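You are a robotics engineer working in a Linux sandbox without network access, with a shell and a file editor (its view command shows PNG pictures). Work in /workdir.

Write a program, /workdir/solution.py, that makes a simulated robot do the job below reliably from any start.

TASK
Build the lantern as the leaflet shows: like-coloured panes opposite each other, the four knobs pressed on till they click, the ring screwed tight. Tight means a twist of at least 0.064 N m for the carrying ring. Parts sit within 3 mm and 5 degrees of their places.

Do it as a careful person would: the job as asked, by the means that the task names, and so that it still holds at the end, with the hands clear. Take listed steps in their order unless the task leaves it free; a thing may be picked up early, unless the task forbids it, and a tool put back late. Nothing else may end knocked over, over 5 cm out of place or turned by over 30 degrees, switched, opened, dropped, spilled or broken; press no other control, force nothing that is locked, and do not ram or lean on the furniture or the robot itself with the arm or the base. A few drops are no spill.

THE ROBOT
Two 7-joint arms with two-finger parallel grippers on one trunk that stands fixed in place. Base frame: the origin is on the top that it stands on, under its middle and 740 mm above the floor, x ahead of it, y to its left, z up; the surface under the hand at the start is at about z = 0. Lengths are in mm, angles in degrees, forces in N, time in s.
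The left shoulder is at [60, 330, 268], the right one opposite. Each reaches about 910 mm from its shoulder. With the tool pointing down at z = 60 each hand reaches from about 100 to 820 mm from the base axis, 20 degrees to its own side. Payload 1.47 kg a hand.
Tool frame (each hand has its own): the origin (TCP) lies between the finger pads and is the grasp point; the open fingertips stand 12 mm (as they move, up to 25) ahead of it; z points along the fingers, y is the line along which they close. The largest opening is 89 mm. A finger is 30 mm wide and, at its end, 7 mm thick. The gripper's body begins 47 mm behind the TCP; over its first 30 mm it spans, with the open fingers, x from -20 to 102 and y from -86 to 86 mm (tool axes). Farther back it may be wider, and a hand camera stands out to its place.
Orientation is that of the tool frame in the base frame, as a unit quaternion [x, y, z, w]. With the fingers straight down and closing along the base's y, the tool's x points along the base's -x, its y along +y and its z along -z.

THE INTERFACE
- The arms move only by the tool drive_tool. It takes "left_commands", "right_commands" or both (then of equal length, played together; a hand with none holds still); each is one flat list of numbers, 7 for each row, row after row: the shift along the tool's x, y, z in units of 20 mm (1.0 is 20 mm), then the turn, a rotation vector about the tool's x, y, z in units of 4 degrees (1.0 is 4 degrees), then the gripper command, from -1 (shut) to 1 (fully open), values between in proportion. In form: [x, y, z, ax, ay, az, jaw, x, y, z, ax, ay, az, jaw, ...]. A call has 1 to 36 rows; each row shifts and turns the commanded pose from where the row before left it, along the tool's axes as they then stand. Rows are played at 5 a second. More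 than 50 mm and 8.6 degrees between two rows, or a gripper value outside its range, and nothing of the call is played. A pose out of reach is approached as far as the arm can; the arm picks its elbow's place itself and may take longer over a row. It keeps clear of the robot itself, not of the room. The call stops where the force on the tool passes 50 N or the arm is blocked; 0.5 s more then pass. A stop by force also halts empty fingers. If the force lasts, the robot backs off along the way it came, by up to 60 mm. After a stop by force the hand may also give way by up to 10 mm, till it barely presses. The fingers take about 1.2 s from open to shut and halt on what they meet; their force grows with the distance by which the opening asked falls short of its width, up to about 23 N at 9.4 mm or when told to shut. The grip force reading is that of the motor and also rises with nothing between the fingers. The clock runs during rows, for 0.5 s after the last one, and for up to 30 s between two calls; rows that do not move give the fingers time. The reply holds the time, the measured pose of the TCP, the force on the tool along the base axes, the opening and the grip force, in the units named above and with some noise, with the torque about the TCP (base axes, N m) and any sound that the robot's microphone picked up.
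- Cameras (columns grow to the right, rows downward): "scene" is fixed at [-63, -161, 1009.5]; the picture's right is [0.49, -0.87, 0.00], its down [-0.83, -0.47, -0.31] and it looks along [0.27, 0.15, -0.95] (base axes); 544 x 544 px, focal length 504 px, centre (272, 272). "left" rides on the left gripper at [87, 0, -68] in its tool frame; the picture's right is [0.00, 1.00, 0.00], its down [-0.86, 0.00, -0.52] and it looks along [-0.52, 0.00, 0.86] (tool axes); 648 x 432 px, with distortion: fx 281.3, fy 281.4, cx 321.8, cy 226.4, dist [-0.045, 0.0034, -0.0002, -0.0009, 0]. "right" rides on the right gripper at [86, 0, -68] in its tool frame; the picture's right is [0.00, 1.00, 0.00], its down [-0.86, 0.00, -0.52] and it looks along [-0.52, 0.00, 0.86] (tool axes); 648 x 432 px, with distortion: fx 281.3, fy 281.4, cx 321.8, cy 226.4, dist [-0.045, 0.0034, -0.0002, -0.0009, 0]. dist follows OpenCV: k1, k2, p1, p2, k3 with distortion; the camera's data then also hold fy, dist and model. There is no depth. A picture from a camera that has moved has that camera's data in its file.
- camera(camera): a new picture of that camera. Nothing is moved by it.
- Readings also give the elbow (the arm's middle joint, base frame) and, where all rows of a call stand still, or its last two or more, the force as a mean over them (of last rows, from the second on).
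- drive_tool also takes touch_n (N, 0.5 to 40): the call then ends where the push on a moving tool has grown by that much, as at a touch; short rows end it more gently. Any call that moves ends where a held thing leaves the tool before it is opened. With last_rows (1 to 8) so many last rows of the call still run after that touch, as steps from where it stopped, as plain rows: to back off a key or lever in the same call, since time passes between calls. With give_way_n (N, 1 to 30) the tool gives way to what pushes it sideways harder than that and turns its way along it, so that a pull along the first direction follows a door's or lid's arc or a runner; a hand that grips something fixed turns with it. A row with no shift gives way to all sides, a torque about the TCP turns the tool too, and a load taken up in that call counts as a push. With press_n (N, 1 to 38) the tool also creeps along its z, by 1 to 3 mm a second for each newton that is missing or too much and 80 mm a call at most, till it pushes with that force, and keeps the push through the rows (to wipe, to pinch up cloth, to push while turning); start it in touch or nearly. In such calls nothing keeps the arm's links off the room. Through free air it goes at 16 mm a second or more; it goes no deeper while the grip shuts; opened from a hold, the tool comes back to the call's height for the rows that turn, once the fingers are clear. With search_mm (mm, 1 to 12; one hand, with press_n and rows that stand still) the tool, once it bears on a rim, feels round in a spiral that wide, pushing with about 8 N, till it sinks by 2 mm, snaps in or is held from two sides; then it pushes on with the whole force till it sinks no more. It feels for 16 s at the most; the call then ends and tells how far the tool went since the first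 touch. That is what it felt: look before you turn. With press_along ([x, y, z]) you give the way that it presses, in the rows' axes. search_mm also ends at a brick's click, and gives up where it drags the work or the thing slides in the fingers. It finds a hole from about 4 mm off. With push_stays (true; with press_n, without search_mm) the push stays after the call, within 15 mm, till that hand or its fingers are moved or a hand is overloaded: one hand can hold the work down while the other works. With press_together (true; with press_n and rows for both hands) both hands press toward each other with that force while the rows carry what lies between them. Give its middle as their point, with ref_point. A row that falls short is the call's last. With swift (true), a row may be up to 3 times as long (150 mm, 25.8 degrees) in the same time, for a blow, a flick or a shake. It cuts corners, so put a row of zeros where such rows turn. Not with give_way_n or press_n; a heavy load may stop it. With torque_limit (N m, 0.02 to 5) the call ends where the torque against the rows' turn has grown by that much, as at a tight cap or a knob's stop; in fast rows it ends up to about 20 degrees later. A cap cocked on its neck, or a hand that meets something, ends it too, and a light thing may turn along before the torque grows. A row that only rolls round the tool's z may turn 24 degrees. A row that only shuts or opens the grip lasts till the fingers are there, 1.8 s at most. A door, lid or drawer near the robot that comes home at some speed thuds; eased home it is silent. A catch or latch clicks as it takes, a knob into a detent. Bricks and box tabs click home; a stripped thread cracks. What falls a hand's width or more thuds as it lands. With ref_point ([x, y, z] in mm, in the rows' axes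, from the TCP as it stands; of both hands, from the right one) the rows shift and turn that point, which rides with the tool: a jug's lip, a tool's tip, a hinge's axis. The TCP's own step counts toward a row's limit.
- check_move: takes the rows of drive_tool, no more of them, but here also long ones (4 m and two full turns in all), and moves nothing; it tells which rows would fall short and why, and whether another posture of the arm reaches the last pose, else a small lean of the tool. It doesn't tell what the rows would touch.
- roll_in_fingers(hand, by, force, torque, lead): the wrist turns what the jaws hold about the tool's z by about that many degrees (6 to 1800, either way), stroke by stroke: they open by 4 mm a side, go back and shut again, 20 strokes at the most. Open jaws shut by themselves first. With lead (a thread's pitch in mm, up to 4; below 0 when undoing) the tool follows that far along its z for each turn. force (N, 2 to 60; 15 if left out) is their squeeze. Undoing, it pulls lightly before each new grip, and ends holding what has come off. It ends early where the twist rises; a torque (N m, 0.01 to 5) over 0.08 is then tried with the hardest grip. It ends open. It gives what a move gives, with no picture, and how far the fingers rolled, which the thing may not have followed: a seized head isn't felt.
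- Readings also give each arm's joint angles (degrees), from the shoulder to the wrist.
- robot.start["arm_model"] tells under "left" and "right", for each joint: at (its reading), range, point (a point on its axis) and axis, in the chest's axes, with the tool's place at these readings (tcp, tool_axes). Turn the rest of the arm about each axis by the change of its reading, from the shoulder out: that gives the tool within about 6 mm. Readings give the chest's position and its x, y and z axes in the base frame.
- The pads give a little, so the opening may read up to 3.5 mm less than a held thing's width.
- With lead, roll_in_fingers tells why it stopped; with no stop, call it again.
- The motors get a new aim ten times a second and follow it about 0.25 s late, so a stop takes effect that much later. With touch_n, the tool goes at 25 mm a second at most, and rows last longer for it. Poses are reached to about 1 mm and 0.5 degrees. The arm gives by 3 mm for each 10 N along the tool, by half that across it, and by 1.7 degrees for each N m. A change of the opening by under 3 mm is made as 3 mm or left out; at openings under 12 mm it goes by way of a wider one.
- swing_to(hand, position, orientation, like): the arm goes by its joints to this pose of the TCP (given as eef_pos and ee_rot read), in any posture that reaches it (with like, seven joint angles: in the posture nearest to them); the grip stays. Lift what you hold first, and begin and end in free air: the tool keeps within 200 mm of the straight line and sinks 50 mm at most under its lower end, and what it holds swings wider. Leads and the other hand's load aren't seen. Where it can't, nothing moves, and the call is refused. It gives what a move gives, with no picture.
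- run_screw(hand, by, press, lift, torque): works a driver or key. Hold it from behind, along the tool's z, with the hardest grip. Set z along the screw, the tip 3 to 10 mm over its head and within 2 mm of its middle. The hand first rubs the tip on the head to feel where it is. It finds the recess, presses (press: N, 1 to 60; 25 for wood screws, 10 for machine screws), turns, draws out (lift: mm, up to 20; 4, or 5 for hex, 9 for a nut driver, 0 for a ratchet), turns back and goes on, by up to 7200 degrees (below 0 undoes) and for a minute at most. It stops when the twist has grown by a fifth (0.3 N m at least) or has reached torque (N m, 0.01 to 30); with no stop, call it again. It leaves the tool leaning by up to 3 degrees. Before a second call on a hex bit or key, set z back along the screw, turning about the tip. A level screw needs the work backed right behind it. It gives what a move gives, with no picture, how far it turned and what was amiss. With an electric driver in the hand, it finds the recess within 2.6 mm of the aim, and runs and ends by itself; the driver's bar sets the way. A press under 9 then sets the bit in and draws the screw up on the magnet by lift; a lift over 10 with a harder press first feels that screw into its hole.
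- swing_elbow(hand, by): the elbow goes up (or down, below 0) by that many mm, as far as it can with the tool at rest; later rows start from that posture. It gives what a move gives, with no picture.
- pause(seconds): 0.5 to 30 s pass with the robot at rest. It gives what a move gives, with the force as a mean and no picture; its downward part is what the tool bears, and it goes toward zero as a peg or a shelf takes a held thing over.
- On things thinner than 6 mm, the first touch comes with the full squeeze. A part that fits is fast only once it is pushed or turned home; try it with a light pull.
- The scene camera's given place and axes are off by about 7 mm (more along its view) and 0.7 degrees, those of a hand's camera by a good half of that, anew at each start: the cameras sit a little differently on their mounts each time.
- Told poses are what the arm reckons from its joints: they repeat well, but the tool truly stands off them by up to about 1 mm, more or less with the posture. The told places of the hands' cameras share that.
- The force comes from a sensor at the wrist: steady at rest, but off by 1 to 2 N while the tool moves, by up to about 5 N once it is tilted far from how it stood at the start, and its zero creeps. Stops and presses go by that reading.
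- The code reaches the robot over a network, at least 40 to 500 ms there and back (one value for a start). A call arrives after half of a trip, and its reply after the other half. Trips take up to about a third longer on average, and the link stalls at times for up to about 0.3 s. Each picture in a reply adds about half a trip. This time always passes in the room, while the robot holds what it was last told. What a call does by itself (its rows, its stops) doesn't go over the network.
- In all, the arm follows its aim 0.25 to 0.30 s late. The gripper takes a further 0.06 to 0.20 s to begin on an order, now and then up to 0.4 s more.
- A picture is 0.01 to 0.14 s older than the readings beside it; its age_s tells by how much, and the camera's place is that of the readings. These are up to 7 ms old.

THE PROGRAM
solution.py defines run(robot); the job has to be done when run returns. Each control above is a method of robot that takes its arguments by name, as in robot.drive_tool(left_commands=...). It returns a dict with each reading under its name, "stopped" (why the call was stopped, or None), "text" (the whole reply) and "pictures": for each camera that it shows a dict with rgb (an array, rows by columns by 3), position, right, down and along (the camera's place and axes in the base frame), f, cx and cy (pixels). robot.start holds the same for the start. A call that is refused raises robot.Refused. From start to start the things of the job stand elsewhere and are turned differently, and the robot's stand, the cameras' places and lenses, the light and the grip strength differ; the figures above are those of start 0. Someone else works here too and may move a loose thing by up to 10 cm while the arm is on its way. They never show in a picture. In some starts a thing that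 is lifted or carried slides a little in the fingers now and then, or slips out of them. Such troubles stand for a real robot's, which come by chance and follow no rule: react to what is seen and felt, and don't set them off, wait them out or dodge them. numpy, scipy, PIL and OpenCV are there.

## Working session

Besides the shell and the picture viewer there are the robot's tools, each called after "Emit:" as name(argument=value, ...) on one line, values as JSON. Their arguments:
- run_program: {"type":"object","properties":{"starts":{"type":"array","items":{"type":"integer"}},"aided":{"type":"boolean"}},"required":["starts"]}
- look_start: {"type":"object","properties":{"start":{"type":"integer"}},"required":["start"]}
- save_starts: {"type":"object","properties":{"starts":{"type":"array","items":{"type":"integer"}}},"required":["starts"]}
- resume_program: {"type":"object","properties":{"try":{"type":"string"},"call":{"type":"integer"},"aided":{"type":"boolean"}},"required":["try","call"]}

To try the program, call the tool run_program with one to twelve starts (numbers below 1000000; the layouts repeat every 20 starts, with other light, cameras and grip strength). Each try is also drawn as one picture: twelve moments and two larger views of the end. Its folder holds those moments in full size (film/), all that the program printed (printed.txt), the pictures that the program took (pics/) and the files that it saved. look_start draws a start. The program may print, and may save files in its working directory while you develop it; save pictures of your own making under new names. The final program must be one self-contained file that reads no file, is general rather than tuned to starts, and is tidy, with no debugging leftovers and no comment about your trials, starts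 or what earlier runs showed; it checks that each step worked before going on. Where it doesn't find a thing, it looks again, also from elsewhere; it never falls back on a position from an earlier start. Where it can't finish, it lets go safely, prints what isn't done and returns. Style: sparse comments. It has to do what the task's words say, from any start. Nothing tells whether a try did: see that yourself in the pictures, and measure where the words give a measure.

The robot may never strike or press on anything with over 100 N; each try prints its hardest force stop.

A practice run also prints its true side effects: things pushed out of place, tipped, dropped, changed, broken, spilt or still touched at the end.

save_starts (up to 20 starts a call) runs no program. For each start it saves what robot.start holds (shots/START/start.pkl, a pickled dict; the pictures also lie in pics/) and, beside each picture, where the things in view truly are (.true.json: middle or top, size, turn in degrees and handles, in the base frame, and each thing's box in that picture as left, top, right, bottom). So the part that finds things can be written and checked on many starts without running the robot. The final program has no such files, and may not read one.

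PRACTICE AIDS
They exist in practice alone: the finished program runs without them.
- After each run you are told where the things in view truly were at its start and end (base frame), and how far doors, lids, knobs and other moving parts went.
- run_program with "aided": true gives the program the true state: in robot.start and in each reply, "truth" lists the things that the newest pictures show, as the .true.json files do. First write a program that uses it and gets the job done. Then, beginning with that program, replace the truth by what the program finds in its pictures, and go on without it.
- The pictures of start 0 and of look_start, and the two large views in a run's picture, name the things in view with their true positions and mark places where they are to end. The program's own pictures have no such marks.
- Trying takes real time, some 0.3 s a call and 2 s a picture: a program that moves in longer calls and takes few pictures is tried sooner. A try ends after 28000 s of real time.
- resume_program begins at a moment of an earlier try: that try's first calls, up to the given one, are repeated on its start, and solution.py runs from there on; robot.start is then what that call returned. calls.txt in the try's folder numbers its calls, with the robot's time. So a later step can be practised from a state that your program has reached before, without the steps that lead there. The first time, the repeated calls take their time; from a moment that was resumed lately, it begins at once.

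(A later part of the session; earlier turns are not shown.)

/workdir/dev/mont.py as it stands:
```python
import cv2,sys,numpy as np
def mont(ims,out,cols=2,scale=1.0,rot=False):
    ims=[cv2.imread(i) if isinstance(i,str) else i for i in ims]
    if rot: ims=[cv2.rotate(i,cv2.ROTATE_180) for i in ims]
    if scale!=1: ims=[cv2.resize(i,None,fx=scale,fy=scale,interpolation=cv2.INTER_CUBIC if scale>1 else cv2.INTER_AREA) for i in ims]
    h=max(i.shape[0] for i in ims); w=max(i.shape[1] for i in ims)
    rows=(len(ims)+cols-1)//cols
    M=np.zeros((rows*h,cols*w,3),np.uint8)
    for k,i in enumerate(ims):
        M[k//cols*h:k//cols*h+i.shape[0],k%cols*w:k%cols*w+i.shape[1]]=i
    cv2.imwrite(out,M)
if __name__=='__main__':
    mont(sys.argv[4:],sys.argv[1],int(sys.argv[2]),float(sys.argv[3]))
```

```bash
cd /workdir; ls; ls dev src runs; cat src/p1.py src/p3.py
```

```text
dev
pics
runs
shots
solution.py
src
start0
dev:
ba.py
base0.py
c0.pkl
c12.py
cal5.pkl
cal5b.pkl
e1.py
e2.py
e3.py
e4.py
e5.py
e6.py
e7.py
kin0.py
lg.sh
lib.py
mont.py
t1.py
t10.py
t11.py
t12.py
t13.py
t14.py
t15.py
t16.py
t2.py
t3.py
t4.py
t5.py
t6.py
t7.py
t8.py
t9.py
vis0.py
wrap0.py
zoom.py

runs:
002_start3
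003_start0
004_start0
005_start11
005_start12
005_start18
005_start6
006_start12
007_start20
007_start21
007_start22
007_start23
007_start24
007_start25
007_start26
007_start27
007_start28
007_start29
008_start30
008_start31
008_start32
008_start34
008_start35
008_start36
008_start38
008_start39
009_start12
010_start12
011_start12

src:
p1.py
p3.py
p4.py
p5.py
"""Builds the jali lantern: plinth, burner, posts, panes, roof, knobs and carrying ring.

Lengths are in mm and angles in degrees. A pose is a 4 x 4 matrix; a part's own frame has its
origin in the middle of its underside and z along its axis.
"""
from functools import lru_cache
from itertools import product

import cv2
import numpy as np
from scipy.optimize import minimize
from scipy.spatial.transform import Rotation

UP = np.array([0.0, 0.0, 1.0])
CORNERS = list(product((1, -1), (-1, 1)))


class Failed(Exception):
    """A step did not work."""


# ---------------------------------------------------------------- geometry

def shift(x=0.0, y=0.0, z=0.0):
    pose = np.eye(4)
    pose[:3, 3] = x, y, z
    return pose


def turn(x=0.0, y=0.0, z=0.0):
    pose = np.eye(4)
    pose[:3, :3] = cv2.Rodrigues(np.radians(np.array([x, y, z], float)))[0]
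    return pose


def flat(x, y, z, yaw):
    return shift(x, y, z) @ turn(z=yaw)


def nudged(pose, step):
    return pose @ shift(*step[:3]) @ turn(*step[3:6])


def moved(pose, points):
    return np.asarray(points, float) @ pose[:3, :3].T + pose[:3, 3]


def inverse(pose):
    return np.linalg.inv(pose)


def length(vector):
    return np.linalg.norm(vector, axis=-1)


def heading(vector):
    return np.degrees(np.arctan2(vector[1], vector[0]))


def tilt(pose):
    return np.degrees(np.arccos(np.clip(pose[2, 2], -1, 1)))


def apart(a, b):
    return length(a[:3, 3] - b[:3, 3])


def rotation_between(a, b):
    return np.degrees(Rotation.from_matrix(a[:3, :3].T @ b[:3, :3]).as_rotvec())


def between(a, b, share):
    pose = a @ turn(*(rotation_between(a, b) * share))
    pose[:3, 3] += (b[:3, 3] - a[:3, 3]) * share
    return pose


def raised(pose, height):
    return shift(z=height) @ pose


def grid(*axes):
    return np.stack(np.meshgrid(*axes, indexing='ij'), -1).reshape(-1, len(axes))


def span(low, high, step):
    return np.linspace(low, high, int(np.ceil(abs(high - low) / step)) + 1)


def circle(radius, z, count=16):
    angle = np.arange(count) * 2 * np.pi / count
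    return np.c_[radius * np.cos(angle), radius * np.sin(angle), np.full(count, z)]


class Box:
    """A box in a frame, its upright edges rounded; a cylinder when fully rounded."""

    def __init__(self, pose, x, y, z, rounding=0.0):
        limits = np.array([x, y, z], float)
        self.pose = pose @ shift(*limits.mean(1))
        self.half = np.abs(limits[:, 1] - limits[:, 0]) / 2
        self.rounding = rounding

    def distance(self, points):
        out = np.abs((points - self.pose[:3, 3]) @ self.pose[:3, :3]) - self.half
        x, y, z = out[..., 0] + self.rounding, out[..., 1] + self.rounding, out[..., 2]
        side = np.hypot(x.clip(0), y.clip(0)) + np.maximum(x, y).clip(None, 0) - self.rounding
        return np.hypot(side.clip(0), z.clip(0)) + np.maximum(side, z).clip(None, 0)

    def hides(self, origin, rays, margin):
        start = (origin - self.pose[:3, 3]) @ self.pose[:3, :3]
        rate = 1 / (rays @ self.pose[:3, :3] + 1e-9)
        middle, half = -start * rate, (self.half + margin) * np.abs(rate)
        return (middle + half).min(-1) > (middle - half).max(-1).clip(0)


def block(pose, half, low, high):
    return Box(pose, (-half, half), (-half, half), (low, high))


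def cylinder(pose, radius, low, high):
    return Box(pose, (-radius, radius), (-radius, radius), (low, high), radius)


# ---------------------------------------------------------------- the gripper

DOWN = turn(y=180)
CAMERA = shift(86.5, 0, -68) @ turn(y=-31.18) @ turn(z=90)


def fingertip(opening):
    """How far the fingertips stand ahead of the TCP."""
    return np.sqrt(55 ** 2 - (opening / 2 - 8.93) ** 2) - 30


# ---------------------------------------------------------------- pictures

class Lens:
    """Corrections to the told place of a hand's camera."""

    def __init__(self):
        self.fix = np.zeros(6)
        self.offsets = []
        self.felt = np.array([-0.47, -0.26, 4.05])


def ramp(value, low, high):
    return np.clip((value - low) / (high - low), 0, 1)


class View:
    """One picture of a hand's camera."""

    def __init__(self, picture, lens, tcp, opening):
        self.rgb = picture['rgb']  #D
        self.image = cv2.GaussianBlur(picture['rgb'].astype(np.float32), (0, 0), 0.6)
        self.focal = np.array([picture['f'], picture.get('fy', picture['f'])], float)
        self.centre = np.array([picture['cx'], picture['cy']], float)
        self.dist = np.array(picture.get('dist', np.zeros(5)), float)
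        told = shift(*picture['position'])
        axes = np.array([picture['right'], picture['down'], picture['along']]).T
        told[:3, :3] = Rotation.from_matrix(axes).as_matrix()
        self.told = told @ inverse(CAMERA)
        self.lens, self.opening = lens, opening
        lens.offsets.append(self.told[:3, 3] - tcp)
        self.classify()
        self.place()

    def place(self, fix=None):
        fix = self.lens.fix if fix is None else fix
        self.tool = shift(*-np.mean(self.lens.offsets, 0)) @ self.told
        pose = nudged(self.tool @ shift(*CAMERA[:3, 3]), fix)
        self.origin, self.axes = pose[:3, 3], pose[:3, :3] @ CAMERA[:3, :3]
        return self

    def classify(self):
        """Maps from -1 (not that material) to 1, with the felt as the white balance."""
        log = np.log(self.image + 4)
        tone = np.dstack([log[..., 0] - log[..., 1], log[..., 2] - log[..., 1], log[..., 1]])
        green = (tone[..., 0] < -0.33) & (tone[..., 2] > 3.3)
        if green.mean() > 0.03:
            self.lens.felt = np.median(tone[green], 0)
        red, blue, light = np.moveaxis(tone - self.lens.felt + [-0.52, -0.28, 0], 2, 0)
        lit = ramp(light, -0.9, -0.3)
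        felt = ramp(red, -0.2, -0.34)
        copper = ramp(red, 0.25, 0.4)
        yellow = np.maximum(ramp(red + blue, -0.2, -0.42), ramp(self.image[..., 1], 190, 225))
        white = ramp(np.abs(red + 0.05) + np.abs(blue), 0.2, 0.1) * ramp(light, 0.1, 0.4)
        brass = yellow * (1 - felt) * (1 - copper)
        maps = {'felt': 2 * felt - 1, 'white': 2 * white - 1, 'dark': 2 * ramp(light, -0.35, -0.75) - 1,
                'brass': (2 * brass - 1) * lit - 0.5 * (1 - lit), 'copper': (2 * copper - 1) * ramp(light, -1.6, -1.0),
                'red': red}
        self.maps = {name: values.astype(np.float32) for name, values in maps.items()}

    def project(self, points):
        seen = (points - self.origin) @ self.axes
        plane = seen[..., :2] / seen[..., 2:].clip(1)
        x, y = plane[..., :1], plane[..., 1:]
        r = (x * x + y * y).clip(0, 4)
        k1, k2, p1, p2, k3 = self.dist
        skew = np.concatenate([2 * p1 * x * y + p2 * (r + 2 * x * x), p1 * (r + 2 * y * y) + 2 * p2 * x * y], -1)
        return (plane * (1 + r * (k1 + r * (k2 + r * k3))) + skew) * self.focal + self.centre

    def rays(self, pixels):
        plane = ((np.asarray(pixels, float) - self.centre) / self.focal).reshape(-1, 1, 2)
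        plane = cv2.undistortPoints(plane, np.eye(3), self.dist).reshape(-1, 2)
        return np.c_[plane, np.ones(len(plane))] @ self.axes.T

    def on_level(self, pixels, z):
        rays = self.rays(pixels)
        return self.origin + rays * (z - self.origin[2]) / rays[:, 2:].clip(None, -1e-3)

    def inside(self, pixels, margin=4):
        return ((pixels > margin) & (pixels < np.array(self.image.shape[1::-1]) - margin - 1)).all(-1)

    def sample(self, image, pixels):
        pixels = np.atleast_3d(pixels if pixels.ndim == 3 else pixels[None]).clip(-9, 9999).astype(np.float32)
        return cv2.remap(image, pixels, None, cv2.INTER_LINEAR)

    def hidden(self, boxes, margin):
        """Which pixels show one of the boxes."""
        rows, columns = self.image.shape[:2]
        rays = self.rays(grid(np.arange(0.5, rows, 2), np.arange(0.5, columns, 2))[:, ::-1]).astype(np.float32)
        mask = np.zeros(len(rays), np.uint8)
        for box in boxes:
            mask |= box.hides(self.origin, rays, margin)
        return cv2.resize(mask.reshape(-1, (columns + 1) // 2), (columns, rows), interpolation=cv2.INTER_NEAREST) > 0


# ---------------------------------------------------------------- fitting edges

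def line(a, b, step=1.5, gap=0.0):
    """Points on an edge: each row holds a place and the edge's direction."""
    a, b = np.array(a, float), np.array(b, float)
    along = (b - a) / length(b - a)
    places = a + span(gap, length(b - a) - gap, step)[:, None] * along
    return np.c_[places, np.tile(along, (len(places), 1))]


def rectangle(x, y, z, step, gap=1.5):
    corners = [(x[0], y[0], z), (x[1], y[0], z), (x[1], y[1], z), (x[0], y[1], z)]
    return np.vstack([line(a, b, step, gap) for a, b in zip(corners, corners[1:] + corners[:1])])


def rim(radius, z, count, x=0.0, y=0.0):
    around = circle(1, 0, count)
    return np.c_[around * radius + (x, y, z), np.cross(UP, around)]


def placed(pose, edges):
    return np.c_[moved(pose, edges[:, :3]), edges[:, 3:] @ pose[:3, :3].T]


def finger_edges(opening):
    end, edges = fingertip(opening), []
    for side in (1, -1):
        inner, outer = side * (opening / 2 + 0.12), side * (opening / 2 + 6.97)
        edges += [line((15.07, inner + 2.9 * side, end - 1.73), (15.07, outer - side, end - 1.73), 0.6),
                  line((16, outer, end - 4), (16, outer, end - 11)),
                  line((11, inner, end - 1.41), (-10, inner, end - 1.41), 2.4),
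                  line((-14.71, inner, end - 6), (-14.71, inner, end - 30), 2.7)]
    return np.vstack(edges)


def normals(view, edges):
    pixels = view.project(edges[:, :3])
    along = view.project(edges[:, :3] + 0.2 * edges[:, 3:]) - pixels
    return pixels, along[:, ::-1] * (1, -1) / (length(along)[:, None] + 1e-9)


def find_edges(view, edges, reach):
    """The strongest step within reach of each edge point: its pixel, normal and weight."""
    pixels, across = normals(view, edges)
    steps = np.arange(-reach - 1, reach + 1.01, 0.5)
    profile = view.sample(view.image, pixels[:, None] + steps[None, :, None] * across[:, None])
    slope, steps = length(profile[:, 2:] - profile[:, :-2]), steps[1:-1]
    best = np.argmax((slope * np.exp(-0.5 * (steps / reach) ** 2))[:, 1:-1], 1) + 1
    a, b, c = (slope[np.arange(len(best)), best + k] for k in (-1, 0, 1))
    offset = steps[best] + 0.5 * np.clip(0.5 * (a - c) / np.minimum(a - 2 * b + c, -1e-3), -1, 1)
    good = view.inside(pixels, reach + 2) & (b > 5) & (b >= a) & (b >= c)
    return pixels + offset[:, None] * across, across, good * np.minimum(1, b / 15)


def fit_edges(views, model, guess, spread, reaches=(5, 3, 2, 2)):
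    """Fits model(parameters, view) to the pictures; also gives the share of its edges that is matched."""
    values, prior = np.array(guess, float), 1 / np.array(spread, float) ** 2
    for reach in reaches:
        found = [find_edges(view, model(values, view), reach) for view in views]
        trust = np.concatenate([weight for _, _, weight in found])

        def errors(trial):
            places = [view.project(model(trial, view)[:, :3]) for view in views]
            return np.concatenate([((at - seen) * across).sum(1) for at, (seen, across, _) in zip(places, found)])

        error = errors(values)
        slopes = np.array([errors(values + step) - error for step in np.eye(len(values)) * 0.01]) / 0.01
        change = np.zeros(len(values))
        for _ in range(6):
            weighted = slopes * trust / (1 + ((error + change @ slopes) * 4 / reach) ** 2)
            change = -np.linalg.solve(weighted @ slopes.T + np.diag(prior), weighted @ error + (values - guess) * prior)
        values = values + change
    return values, np.mean((np.abs(errors(values)) < 0.8) & (trust > 0.3))


def fit_pose(views, edges, pose, spread, reaches=(5, 3, 2, 2)):
    step, matched = fit_edges(views, lambda step, view: placed(nudged(pose, step), edges), np.zeros(6), spread, reaches)
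    return nudged(pose, step), matched


def best_offset(views, edges, offsets):
    """The offset that lays the edges on the strongest steps of the pictures."""
    score = 0
    for view in views:
        across = normals(view, edges)[1]
        pixels = view.project(edges[None, :, :3] + offsets[:, None])
        slope = length(view.sample(view.image, pixels + across) - view.sample(view.image, pixels - across))
        score = score + (np.minimum(slope, 40) * view.inside(pixels)).sum(1)
    return offsets[np.argmax(score)]


PLINTH_HEIGHT = 38
PLINTH_EDGES = np.vstack([rectangle((-56.05, 56.05), (-56.05, 56.05), PLINTH_HEIGHT, 4)] + [
    rectangle((43 * i - 5.25, 43 * i + 5.25), (43 * j - 5.25, 43 * j + 5.25), PLINTH_HEIGHT, 1.5) for i, j in CORNERS])


def calibrate_on_fingers(lens, views):
    """Finds where the camera sits on its mount from the fingers' outline."""
    offsets = grid(*[span(-11, 11, 1)] * 3)
    score = 0
    for view in views:
        view.place(np.zeros(6))
        edges = placed(view.tool, finger_edges(view.opening))
        across = normals(view, edges)[1]
        pixels = view.project(edges[None, :, :3] - (offsets @ view.tool[:3, :3].T)[:, None])
        dark = view.maps['dark']
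        score = score + np.abs(view.sample(dark, pixels + 2 * across) - view.sample(dark, pixels - 2 * across)).sum(1)

    def model(fix, view):
        return placed(view.place(fix).tool, finger_edges(view.opening))

    lens.fix, matched = fit_edges(views, model, [*offsets[np.argmax(score)], 0, 0, 0], [5] * 3 + [0.5] * 3, (4, 3, 2, 2))
    for view in views:
        view.place()
    return matched


def calibrate_on_plinth(lens, views, plinth):
    """Refines the camera's place and the plinth's pose together."""
    def model(values, view):
        view.place(values[6:])
        fingers = placed(view.tool, finger_edges(view.opening))
        return np.vstack([placed(nudged(plinth, values), PLINTH_EDGES), fingers])

    values, matched = fit_edges(views, model, [0] * 6 + list(lens.fix), [5, 5, 3, 1, 1, 3] + [3] * 3 + [1] * 3)
    lens.fix = values[6:]
    for view in views:
        view.place()
    return nudged(plinth, values), matched
```

```bash
cd /workdir; cat src/p4.py src/p5.py
```

```text
# ---------------------------------------------------------------- loose parts and their outlines

def lathe(profile):
    return [np.vstack([circle(r0, z0), circle(r1, z1)]) for (z0, r0), (z1, r1) in zip(profile, profile[1:])]


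def brick(x, y, low, high):
    return grid((-x, x), (-y, y), (low, high))


def hoop(radius, tube, height):
    ball = np.vstack([circle(tube, 0, 8), circle(tube, 0, 8)[:, [0, 2, 1]], circle(tube, 0, 8)[:, [2, 0, 1]]])
    knots = circle(radius, 0, 12)[:, [0, 2, 1]] + (0, 0, height)
    return [np.vstack([a + ball, b + ball]) for a, b in zip(knots, np.roll(knots, 1, 0))]


class Kind:
    """A sort of part.

    pieces: convex pieces of its outline; solids: (half x, half y, low, high, round) for keeping clear;
    lying: the tilt of its axis and the height of its middle where it lies flat.
    """

    def __init__(self, name, material, pieces, solids, lying, symmetric=False):
        self.name, self.material, self.solids, self.lying, self.symmetric = name, material, solids, lying, symmetric
        self.points = np.vstack(pieces)
        self.cuts = np.cumsum([0] + [len(piece) for piece in pieces])
        self.half = np.ptp(self.points, axis=0) / 2
        self.middle = np.array([0, 0, self.half[2]])
        self.cloud = np.vstack([self.points] + [grid(span(-x, x, 14), span(-y, y, 14), span(low, high, 14))
                                                for x, y, low, high, rounded in solids if not rounded and x > 6])

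    def pose(self, middle, direction, slope, roll=90):
        return flat(*middle, direction) @ turn(y=slope) @ turn(z=roll) @ shift(*-self.middle)


KNOB = Kind('knob', 'brass', lathe([(0, 7), (3, 7), (5.5, 5.6), (9, 8), (17, 8), (22, 4.2), (26, 0.8)]),
            [(8, 8, 0, 20, True), (5, 5, 20, 26, True)], (89, 8), True)
RING = Kind('ring', 'brass', lathe([(0, 9.5), (16, 9.5)]) + hoop(15, 3, 30),
            [(9.5, 9.5, 0, 16, True), (18, 3, 14, 48, False)], (99, 6))
BURNER = Kind('burner', 'copper', lathe([(0, 16), (4, 16), (8, 11), (13, 16), (27, 21)]) + lathe([(27, 2), (32, 2)]),
              [(16, 16, 0, 12, True), (21, 21, 12, 32, True)], (76, 18.5), True)
POST = Kind('post', 'brass', [brick(5, 5, 0, 14), brick(7, 7, 14, 108)] + lathe([(108, 3), (124, 2)]),
            [(5, 5, 0, 14, False), (7, 7, 14, 108, False), (3, 3, 108, 124, True)], (90, 7))
PANE = Kind('pane', 'brass', [brick(39, 1.5, 0, 93)], [(39, 1.5, 0, 93, False)], (90, 1.5))
ROOF = Kind('roof', 'brass', [brick(56, 56, 0, 4)] + lathe([(4, 34), (30, 30), (44, 12), (64, 12), (74, 2.5)]),
            [(56, 56, 0, 4, False), (34, 34, 4, 38, True), (22, 22, 38, 44, True), (12.5, 12.5, 44, 65, True),
             (3, 3, 65, 74, True)], (0, 37))
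PLINTH = Kind('plinth', 'brass', [brick(64, 64, 0, 24), brick(56, 56, 24, 38)] + lathe([(38, 21), (43, 21)]),
              [(64, 64, 0, 24, False), (57, 57, 24, 38, False), (21, 21, 38, 43, True)], (0, 21.5))


class Part:
    def __init__(self, kind, pose, score=0.0):
        self.kind, self.pose, self.score = kind, pose, score
        self.state = 'loose'
        self.red = None

    @property
    def middle(self):
        return moved(self.pose, self.kind.middle)

    def boxes(self):
        return [Box(self.pose, (-x, x), (-y, y), (low, high), x * rounded) for x, y, low, high, rounded in self.kind.solids]


class Patch:
    """An enlarged cut of a material map, on which outlines are drawn and scored."""
    ZOOM = 3

    def __init__(self, view, kind, middle, hidden=None, room=16):
        self.view, self.kind = view, kind
        scale = view.focal[0] / max(30, (middle - view.origin) @ view.axes[:, 2])
        self.area = (self.ZOOM * scale) ** -2
        size = int(min(200, (length(kind.half) + room) * scale))
        self.corner = np.round(view.project(middle)) - size
        values = view.maps[kind.material] if hidden is None else view.maps[kind.material] * ~hidden
        warp = np.c_[np.eye(2) / self.ZOOM, self.corner]
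        self.values = cv2.warpAffine(values, warp, (2 * size * self.ZOOM,) * 2,
                                     flags=cv2.INTER_LINEAR | cv2.WARP_INVERSE_MAP)

    def outline(self, pose):
        pixels = (self.view.project(moved(pose, self.kind.points)) - self.corner) * self.ZOOM
        pixels = (pixels.clip(-2000, 2000) * 16).astype(np.int32)
        mask = np.zeros(self.values.shape, np.uint8)
        for first, last in zip(self.kind.cuts, self.kind.cuts[1:]):
            cv2.fillConvexPoly(mask, cv2.convexHull(pixels[first:last]), 1, cv2.LINE_8, 4)
        return mask

    def score(self, pose):
        mask = self.outline(pose)
        return cv2.mean(self.values, mask)[0] * cv2.countNonZero(mask) * self.area

    def slide(self, pose):
        """The pose shifted, on its level, to where its outline fits best."""
        mask = self.outline(pose)
        x, y, width, height = cv2.boundingRect(mask)
        if not width:
            return pose, 0.0
        match = cv2.matchTemplate(self.values[::2, ::2].copy(),
                                  mask[y:y + height:2, x:x + width:2].astype(np.float32), cv2.TM_CCORR)
        _, best, _, at = cv2.minMaxLoc(match)
        middle = moved(pose, self.kind.middle)
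        pixel = self.view.project(middle) + (2 * np.array(at) - (x, y)) / self.ZOOM
        return shift(*(self.view.on_level(pixel, middle[2])[0] - middle)) @ pose, 4 * best * self.area

    def contrast(self, pose):
        """How much more of the material lies inside the outline than around it, from 0 to 2."""
        mask = self.outline(pose)
        width = 2 * int(3 / np.sqrt(self.area)) + 1
        around = cv2.dilate(mask, np.ones((width, width), np.uint8)) - mask
        return cv2.mean(self.values, mask)[0] - cv2.mean(self.values, around)[0]


def refine(patches, pose, free):
    """Fits the outline: on its level only, or free in all directions."""
    kind = patches[0].kind
    middle = moved(pose, kind.middle)
    swing = np.degrees(1 / kind.half[2])

    def posed(step):
        about = shift(*middle) @ flat(step[0], step[1], step[3] if free else 0, step[2] * swing) @ shift(*-middle)
        if not free:
            return about @ pose
        level_axis = np.cross(UP, pose[:3, 2]) if tilt(pose) > 1 else pose[:3, 0]
        lean = shift(*middle) @ turn(*level_axis / length(level_axis) * step[4] * swing) @ shift(*-middle)
        return about @ lean @ pose @ turn(z=0 if kind.symmetric else step[5] * 6)

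    count = (5 if kind.symmetric else 6) if free else 3
    step = np.zeros(count)
    for size in (2.0, 0.8):
        found = minimize(lambda trial: -np.mean([patch.score(posed(trial)) for patch in patches]), step,
                         method='Nelder-Mead',
                         options={'initial_simplex': step + np.vstack([np.zeros(count), np.eye(count) * size]),
                                  'xatol': size / 10, 'fatol': 1, 'maxfev': 40 * count})
        step = found.x
    return Part(kind, posed(step), -found.fun)


def guesses(patch, middle, level, leans):
    """Resting poses of a part near a place, the best fitting first."""
    kind = patch.kind
    slope, height = kind.lying
    poses = [kind.pose((*middle[:2], level + height + abs(lean) / 10), direction, slope + lean)
             for direction in range(0, 360, 20) for lean in leans]
    poses += [kind.pose((*middle[:2], level + kind.half[2]), direction, 0)
              for direction in ([0] if kind.symmetric else range(0, 180, 20))]
    return sorted((Part(kind, *patch.slide(pose)) for pose in poses), key=lambda part: -part.score)


# ---------------------------------------------------------------- the table and what stands on it

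FELT = 12
FELT_EDGES = rectangle((-114, 114), (-354, 354), FELT, 8)
POST_HOLES = [shift(70, 170 + 50 * i, 16) for i in range(4)]
PANE_SLOTS = [shift(40, -163 - 50 * i, 16) for i in range(4)]
ROOF_REST = shift(-50, 250, 20)
PEGS = [(85, -85)] + [(-63, -150 - 50 * i) for i in range(4)]
LEAFLET_LEAN = turn(y=28.7)
LEAFLET_EDGES = placed(LEAFLET_LEAN, np.vstack(
    [line((0, -210, 1), (0, 210, 1), 8)] + [line((0, y, 1), (0, y, 200), 8) for y in (-210, 210)]))
WORK_AREA = (40, 680), (-620, 680)


def from_above(views, material, z, step, boxes=()):
    """A material's map on one level: the mean over the pictures that show each place."""
    x, y = (np.arange(*limits, step) for limits in WORK_AREA)
    points = grid(x, y, [z]).reshape(len(x), len(y), 3)
    total, count = 0, 0
    for view in views:
        pixels = view.project(points)
        shown = view.inside(pixels) & (view.sample(view.maps['dark'], pixels) < 0.5)
        total = total + shown * view.sample(view.maps[material], pixels)
        count = count + shown
    values = total / np.maximum(count, 1)
    for box in boxes:
        values[box.distance(points) < 0] = -1
    return values.astype(np.float32), points


def best_match(values, points, shape, radius, yaws):
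    """The flat pose at which the weights shape(x, y) agree best with the map, and how well, up to 1."""
    step = points[1, 0, 0] - points[0, 0, 0]
    side = np.arange(-(radius // step), radius // step + 1) * step
    best = -np.inf, None
    for yaw in yaws:
        weights = shape(*moved(turn(z=-yaw), grid(side, side, [0])).T[:2]).reshape(len(side), -1).astype(np.float32)
        match = cv2.filter2D(values, -1, weights / np.abs(weights).sum(), borderType=cv2.BORDER_CONSTANT)
        at = np.unravel_index(np.argmax(match), match.shape)
        if match[at] > best[0]:
            best = match[at], flat(*points[at][:2], 0, yaw)
    return best[1], best[0]


def framed(half_x, half_y, band):
    def shape(x, y):
        out = np.maximum(np.abs(x) - half_x, np.abs(y) - half_y)
        return (out < 0) * 1.0 - (out >= 0) * (out < band)
    return shape


def find_tray(views):
    pose, match = best_match(*from_above(views, 'felt', FELT, 4), framed(114, 354, 20), 400, range(-16, 17))
    pose, matched = fit_pose(views, FELT_EDGES, pose, [6, 6, 0.01, 0.01, 0.01, 1], (4, 3, 2, 2))
    if match < 0.2 or matched < 0.08:
        raise Failed('the tray is not seen')
    return pose


def find_leaflet(views):
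    def front(x, y):
        return (np.abs(y) < 210) * (np.abs(x) < 14) * np.sign(x) - (np.abs(np.abs(y) - 220) < 10) * (np.abs(x - 5) < 5)

    pose, match = best_match(*from_above(views, 'white', 0, 3), front, 240, range(-24, 25))
    if match < 0.3:
        return None
    return fit_pose(views, LEAFLET_EDGES, pose, [5, 15, 0.01, 0.01, 0.01, 2], (10, 6, 4, 2))[0]


def fit_plinth(views, pose):
    """The plinth may lie tilted over the tray's edge."""
    fits = [fit_pose(views, PLINTH_EDGES, raised(pose, drop), [5, 5, 5, 5, 5, 4], (7, 5, 3, 2, 2)) for drop in (0, -6, -12)]
    return max(fits, key=lambda fit: fit[1])


class Scene:
    """What is known of the table: the tray, the leaflet and every part."""

    def __init__(self, bases):
        self.tray = self.leaflet = None
        self.parts = []
        self.stand = [cylinder(np.eye(4), 62, 0, 230), cylinder(shift(-40), 50, 0, 1100)]
        self.bases = [cylinder(shift(*base[:2]), 68, 0, 335) for base in bases]

    def of(self, kind, *states):
        return [part for part in self.parts if part.kind is kind and (not states or part.state in states)]

    def furniture(self):
        boxes = list(self.stand)
        if self.tray is not None:
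            boxes += [Box(self.tray, (-5, 85), (-335, -141), (0, 30)), Box(self.tray, (55, 85), (149, 346), (0, 30))]
            boxes += [Box(self.tray, (-100, 0), (y - 5, y + 5), (0, 20)) for y in (225, 275)]
        if self.leaflet is not None:
            boxes += [Box(self.leaflet @ LEAFLET_LEAN, (0, 150), (-210, 210), (0, 302))]
        return boxes

    def obstacles(self, without=()):
        boxes = self.furniture() + [block(np.eye(4), 2000, -500, 0)]
        if self.tray is not None:
            boxes += [Box(self.tray, (-120, 120), (-360, 360), (-20, FELT))]
            boxes += [cylinder(self.tray @ shift(*peg), 2.5, 0, 24) for peg in PEGS]
        return boxes + [box for part in self.parts if part.state not in ('held', 'lost') and part not in without
                        for box in part.boxes()]

    def level(self, place):
        x, y, _ = np.abs(moved(inverse(self.tray), place))
        return FELT if x < 120 and y < 360 else 0

    def stock_racks(self):
        for kind, places in ((POST, POST_HOLES), (PANE, PANE_SLOTS), (ROOF, [ROOF_REST])):
            for place in places:
                self.parts.append(Part(kind, self.tray @ place))
                self.parts[-1].state = 'racked'

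    def find_plinth(self, views):
        taken = [block(roof.pose, 75, -100, 100) for roof in self.of(ROOF, 'racked')] + self.furniture()
        values, points = from_above(views, 'brass', FELT + PLINTH_HEIGHT, 2, taken)
        pose, match = best_match(values, points, framed(57, 57, 24), 116, range(0, 90, 3))
        if match < 0.3:
            raise Failed('the plinth is not seen')
        pose = raised(pose, FELT)
        offset = best_offset(views, placed(pose, PLINTH_EDGES), grid(span(-10, 10, 1), span(-10, 10, 1), (0, -5, -10)))
        return fit_plinth(views, shift(*offset) @ pose)

    def screen(self, view, without=()):
        """Which pixels show something other than a small loose part."""
        big = [box for part in self.parts if part not in without and part.state not in ('held', 'lost')
               and (part.state != 'loose' or part.kind not in (KNOB, RING, BURNER)) for box in part.boxes()]
        return view.hidden(big, 4) | view.hidden(self.bases + self.furniture()[-1:] * (self.leaflet is not None), 3)

    def sightings(self, view, kinds):
        """The loose parts of these kinds that one picture shows."""
        hidden, found = self.screen(view), []
        for material in {kind.material for kind in kinds}:
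            values = np.where(hidden, -1, view.maps[material])
            radius = 8 * view.focal[0] / view.origin[2]
            blobs = cv2.GaussianBlur(values, (0, 0), radius / 2)
            for _ in range(14):
                _, strength, _, pixel = cv2.minMaxLoc(blobs)
                if strength < 0.15:
                    break
                cv2.circle(blobs, pixel, int(2 * radius), -1, -1)
                place = view.on_level(pixel, 15)[0]
                if not all(low < at < high for at, (low, high) in zip(place, WORK_AREA)):
                    continue
                part = self.identify(view, place, hidden, [kind for kind in kinds if kind.material == material])
                if part is not None:
                    found.append(part)
                    hull = cv2.convexHull(view.project(moved(part.pose, part.kind.points)).astype(np.int32))
                    cv2.fillConvexPoly(blobs, hull, -1)
        return distinct(found)

    def identify(self, view, place, hidden, kinds):
        fits = []
        for kind in kinds:
            patch = Patch(view, kind, place, hidden, 16 + kind.half.max() * 0.7)
            part = refine([patch], guesses(patch, place, self.level(place), (0, 25))[0].pose, False)
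            part.contrast = patch.contrast(part.pose)
            if part.contrast > 0.6 and part.score > 60:
                fits.append(part)
        return max(fits, key=lambda part: part.score, default=None)


def distinct(parts):
    """The best of each group of sightings that overlap."""
    kept = []
    for part in sorted(parts, key=lambda part: -part.score):
        if all(min(box.distance(part.middle) for box in other.boxes()) > 6 and length(part.middle - other.middle) > 14
               for other in kept):
            kept.append(part)
    return kept
```

```bash
cd /workdir; cat dev/lib.py dev/kin0.py dev/wrap0.py dev/t16.py dev/lg.sh
```

```text
import pickle,glob,sys,time,re,os
sys.path.insert(0,'/workdir/dev')
from mont import mont
for _f in sorted(glob.glob('/workdir/src/p*.py')): exec(compile(open(_f).read(),_f,'exec'))
np.set_printoptions(suppress=True,linewidth=170,precision=2)
def LV(n,lenses):
    r=pickle.load(open(n if n.endswith('.pkl') else '/workdir/runs/'+n+'.pkl','rb'));h,c=list(r['pictures'].items())[0]
    st=r['state'];v=View(c,lenses.setdefault(h,Lens()),np.array(st[h+'_eef_pos']),st[h+'_opening']);v.truth=r.get('truth');v.hand=h;v.state=st;v.name=n;return v
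def draw(v,X,s=2,box=None,col=(255,0,255),m=12,size=None):
    uv=v.project(np.asarray(X)[:,:3]);im=v.rgb[:,:,::-1]
    if box is None: box=(0,0,im.shape[1],im.shape[0])
    if box=='auto':
        lo=np.clip(uv.min(0)-m,0,[640,424]).astype(int);hi=np.maximum((uv.max(0)+m).astype(int),lo+8);box=(*lo,*hi)
    im=np.ascontiguousarray(im[box[1]:box[3],box[0]:box[2]])
    if size: s=size/max(im.shape[:2])
    im=cv2.resize(im,None,fx=s,fy=s,interpolation=cv2.INTER_CUBIC)
    for u in ((uv-box[:2]+.5)*s-.5).clip(-99,3000): cv2.circle(im,(int(u[0]*16),int(u[1]*16)),12,col,-1,cv2.LINE_AA,4)
    return im
def cut(v,o,a,b,ar,br,s=10,step=5,gamma=.8):
    i=np.arange(ar[0],ar[1],1/s);j=np.arange(br[1],br[0],-1/s)
    X=np.array(o,float)+i[None,:,None]*np.array(a,float)+j[:,None,None]*np.array(b,float)
    uv=v.project(X).astype(np.float32)
    im=cv2.remap(v.rgb[:,:,::-1].copy(),uv[...,0],uv[...,1],cv2.INTER_CUBIC)
    im=(255*(im/255.)**gamma).astype(np.uint8);ov=im.copy()
    for x in range(-(-ar[0]//step)*step,ar[1],step):
        X=int((x-ar[0])*s);cv2.line(ov,(X,0),(X,im.shape[0]),(255,255,0),1);cv2.putText(im,str(x),(X+2,12),0,.38,(0,255,255),1)
    for y in range(-(-br[0]//step)*step,br[1],step):
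        Y=int((br[1]-y)*s);cv2.line(ov,(0,Y),(im.shape[1],Y),(255,255,0),1);cv2.putText(im,str(y),(2,Y-2),0,.38,(0,255,255),1)
    return cv2.addWeighted(im,.75,ov,.25,0)
def TT(v,k): return [t for t in v.truth if k in t['name']]
def tpose(t): return flat(*t['centre'][:2],t['foot_top_z'][0],t['yaw'])
def ps(p): return '(%.1f %.1f %.1f | yaw %.1f tilt %.1f dir %.0f)'%(*p[:3,3],heading(p[:3,0]),tilt(p),heading(p[:3,2]))
def rodrigues(axis, angle):
    k = np.array([[0, -axis[2], axis[1]], [axis[2], 0, -axis[0]], [-axis[1], axis[0], 0]])
    a = angle[:, None, None]
    return np.eye(3) + np.sin(a) * k + (1 - np.cos(a)) * (k @ k)
class Arm:
    def __init__(s,m,chest):
        s.at=np.array(m['at']); s.lim=np.array(m['range']); s.pt=np.array(m['point'])+chest
        s.ax=np.array(m['axis']); s.ax/=np.linalg.norm(s.ax,axis=1)[:,None]
        s.tcp=np.array(m['tcp'])+chest; s.R=Rot.from_matrix(np.array(m['tool_axes']).T).as_matrix()
    def fk(s,q):
        q=np.atleast_2d(q); n=len(q)
        R=np.tile(np.eye(3),(n,1,1)); t=np.zeros((n,3)); P=[];A=[]
        for i in range(7):
            r=rodrigues(s.ax[i],np.radians(q[:,i]-s.at[i]))
            P.append(R@s.pt[i]+t); A.append(R@s.ax[i])
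            R=R@r; t=P[-1]-R@s.pt[i]
        return R@s.tcp+t,R@s.R,np.stack(P,1),np.stack(A,1)
    def strain(s,q):
        lo=np.maximum(0,s.lim[:,0]+25-q); hi=np.maximum(0,q-s.lim[:,1]+25)
        w=np.array([0,.3,1,0,.1,0,0])
        return (w*q**2+8*lo**2+8*hi**2).sum(-1)/1e3, w*q-8*lo+8*hi
    def ik(s,p,R,q,it=50):
        q=np.array(np.atleast_2d(q),float)
        for k in range(it):
            pp,RR,P,A=s.fk(q)
            e=np.c_[p-pp,200*Rot.from_matrix(R@RR.transpose(0,2,1)).as_rotvec()]
            J=np.concatenate([np.cross(A,pp[:,None]-P),200*A],2).transpose(0,2,1)
            Ji=J.transpose(0,2,1)@np.linalg.inv(J@J.transpose(0,2,1)+50*np.eye(6))
            dq=np.degrees((Ji@e[...,None])[...,0])
            if k<it-6:
                g=-.25*s.strain(q)[1][...,None]
                dq+=np.clip((g-Ji@(J@g))[...,0],-60,60)
            dq*=np.minimum(1,20/np.abs(dq).max(1,keepdims=True).clip(1e-9))
            q=np.clip(q+dq,s.lim[:,0]+2,s.lim[:,1]-2)
        return q,np.linalg.norm(e,axis=1)<1
    def postures(s,p,R):
        d=p-s.pt[0]; j1=np.degrees(np.arctan2(d[1],d[0]))*s.ax[0,2]
        seeds=[[j1,0,0,120,a,b,c] for a,b in((0,50),(0,-30),(90,60),(-90,60),(150,60),(-150,60)) for c in(-120,0,120)]
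        q,ok=s.ik(p,R,seeds); q=q[ok]; out=[]
        for i in np.argsort(s.strain(q)[0]):
            if all(np.abs(q[i]-o).max()>25 for o in out): out.append(q[i])
        return out
np.set_printoptions(suppress=True,linewidth=170,precision=1)
LOG=open('log.txt','w')
def log(*a): print(*a,file=LOG,flush=True)
def tip(w): return np.sqrt(55**2-(w/2-8.93)**2)-30
class Hand:
    def __init__(s,robot,name):
        s.robot=robot;s.name=name;st=robot.start
        s.arm=Arm(st['arm_model'][name],np.array([0,0,268.]));s.read(st);s.sync();s.jaw=1. if s.opening>80 else (-1 if st[name+'_finger_force']>10 else (s.opening-43.9)/44.9)
    def read(s,r):
        n=s.name;s.r=r;s.mp=np.array(r[n+'_eef_pos']);s.mR=Rot.from_quat(r[n+'_ee_rot']).as_matrix();s.q=np.array(r[n+'_joint angles']);s.opening=r[n+'_opening'];s.F=np.array(r[n+'_wrist_force'])
    def sync(s): s.p,s.R=s.mp.copy(),s.mR.copy()
    def note(s,t):
        r=s.r;ex=[l for l in r['text'].split('\n') if not l.startswith(('left','right','chest','time'))]
        log('%5.1f'%r['time'],s.name,t,s.mp,(s.mp-s.p),'F',s.F,'T',r[s.name+'_ft_torque'],'op',s.opening,r[s.name+'_finger_force'],ex)
    def drive(s,rows,tag='',**k):
        s.read(s.robot.drive_tool(**{s.name+'_commands':[float(x) for r in rows for x in r]},**k));s.note(tag)
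        if s.r['stopped'] or 'press_n' in k: s.sync()
    def go(s,p,R=None,v=40,w=8,wait=0,tag='go',**k):
        p=np.array(p,float);R1=s.R if R is None else R
        rv=Rot.from_matrix(s.R.T@R1).as_rotvec();d=p-s.p
        n=int(min(36-wait,max(1,np.ceil(np.linalg.norm(d)/v),np.ceil(np.degrees(np.linalg.norm(rv))/w))))
        rows=[list((s.R@Rot.from_rotvec(rv*i/n).as_matrix()).T@d/n/20)+list(np.degrees(rv)/n/4)+[s.jaw] for i in range(n)]+[[0]*6+[s.jaw]]*wait
        s.p,s.R=p,R1;s.drive(rows,tag,**k)
    def by(s,d,**k): s.go(s.p+d,**k)
    def grip(s,w):
        s.jaw=float(np.clip((w-43.9)/44.9,-1,1)) if w>0 else -1.;s.drive([[0]*6+[s.jaw]],'grip')
    def press(s,f,n=8,**k): s.drive([[0]*6+[s.jaw]]*n,'press',press_n=f,**k)
    def swing(s,p,R):
        p=np.array(p,float);Q=s.arm.postures(p,R)
        Q.sort(key=lambda q:s.arm.strain(q)[0]+np.abs(q-s.q).max()/150)
        for q in Q[:3]:
            try: r=s.robot.swing_to(hand=s.name,position=[float(x) for x in p],orientation=[float(x) for x in Rot.from_matrix(R).as_quat()],like=[float(x) for x in q])
            except s.robot.Refused as e: log('refused',q,e);continue
            s.read(r);s.p,s.R=p,R;s.note('swing %s'%q.round())
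            if r['stopped']: s.sync()
            return
        raise RuntimeError('no swing')
    def snap(s,name):
        r=s.robot.camera(camera=s.name);r['state']={k:v for k,v in s.r.items() if k not in('pictures','text')}
        pickle.dump(r,open(name+'.pkl','wb'));log('snap',name)
        return r
def truth(r,name): return [t for t in r['truth'] if name in t['name']]
def tlog(r,name):
    for t in truth(r,name): log('   T',t['name'],t['centre'],t['yaw'],t['tilt'])
exec(open('/workdir/dev/lib.py').read())
def load(d):
    Ls={};V=[LV(d+'/s%d.pkl'%i,Ls) for i in range(4)];C=[LV(f,Ls) for f in sorted(glob.glob(d+'/c*.pkl'))]
    for h in Ls:
        W=[v for v in V+C if v.hand==h];calibrate_on_fingers(Ls[h],[W[0],W[-1]])
    for v in V+C:v.place()
    T={}
    for v in V+C:
        for t in v.truth:
            if all(t['name']!=o['name'] or length(np.subtract(t['centre'],o['centre']))>4 for o in T.values()): T[len(T)]=t
    S=Scene([(60,330),(60,-330)]);S.tray=find_tray(V);S.leaflet=find_leaflet(V);S.stock_racks()
    P,m=S.find_plinth(V);S.parts.append(Part(PLINTH,P));S.m=m
    return S,V,C,list(T.values())
NAME={'knob':'knob','ring':'carrying','burner':'burner'}
if __name__=='__main__':
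  for d in sorted(glob.glob('runs/00[78]_*')):
    t0=time.time();S,V,C,T=load(d);t1=time.time()
    tp=[t for t in T if 'plinth' in t['name']][0];P=S.of(PLINTH)[0]
    e=max(min(length(p.middle-t['centre']) for p in S.of(POST)+S.of(PANE)) for t in T if 'post' in t['name'])
    print(d[-2:],'tray',ps(S.tray)[:26],round(e,1),'leaf',None if S.leaflet is None else (moved(S.leaflet,[96.5,0,0])[:2].round(),round(heading(S.leaflet[:3,0]))),'pl',(P.middle-tp['centre']).round(1),round((heading(P.pose[:3,0])-tp['yaw']+45)%90-45,1),round(tilt(P.pose)-tp['tilt'],1),round(S.m,2))
    F=distinct([p for v in V for p in S.sightings(v,(KNOB,RING,BURNER))]);o=[]
    for p in F:
        dd=min([length((p.middle-t['centre'])[:2]) for t in T if NAME[p.kind.name] in t['name']]+[999]);o.append('%s %.0f/%.2f/%.1f'%(p.kind.name[0],p.score,p.contrast,dd)+(' FALSE%s'%p.middle.round() if dd>8 else ''))
    print('    ',' '.join(o),[t['centre'] for t in T if any(k in t['name'] for k in NAME.values()) and min(length(p.middle-t['centre']) for p in F)>12],round(t1-t0,1),round(time.time()-t1,1))
cut -c1-330 $1/log.txt | sed 's/the commanded pose now[^"]*//; s/the force on the tool changed by as much as was asked/touch/' | grep -v '^snap' | sed 's/ T \[[^]]*\]//'
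```

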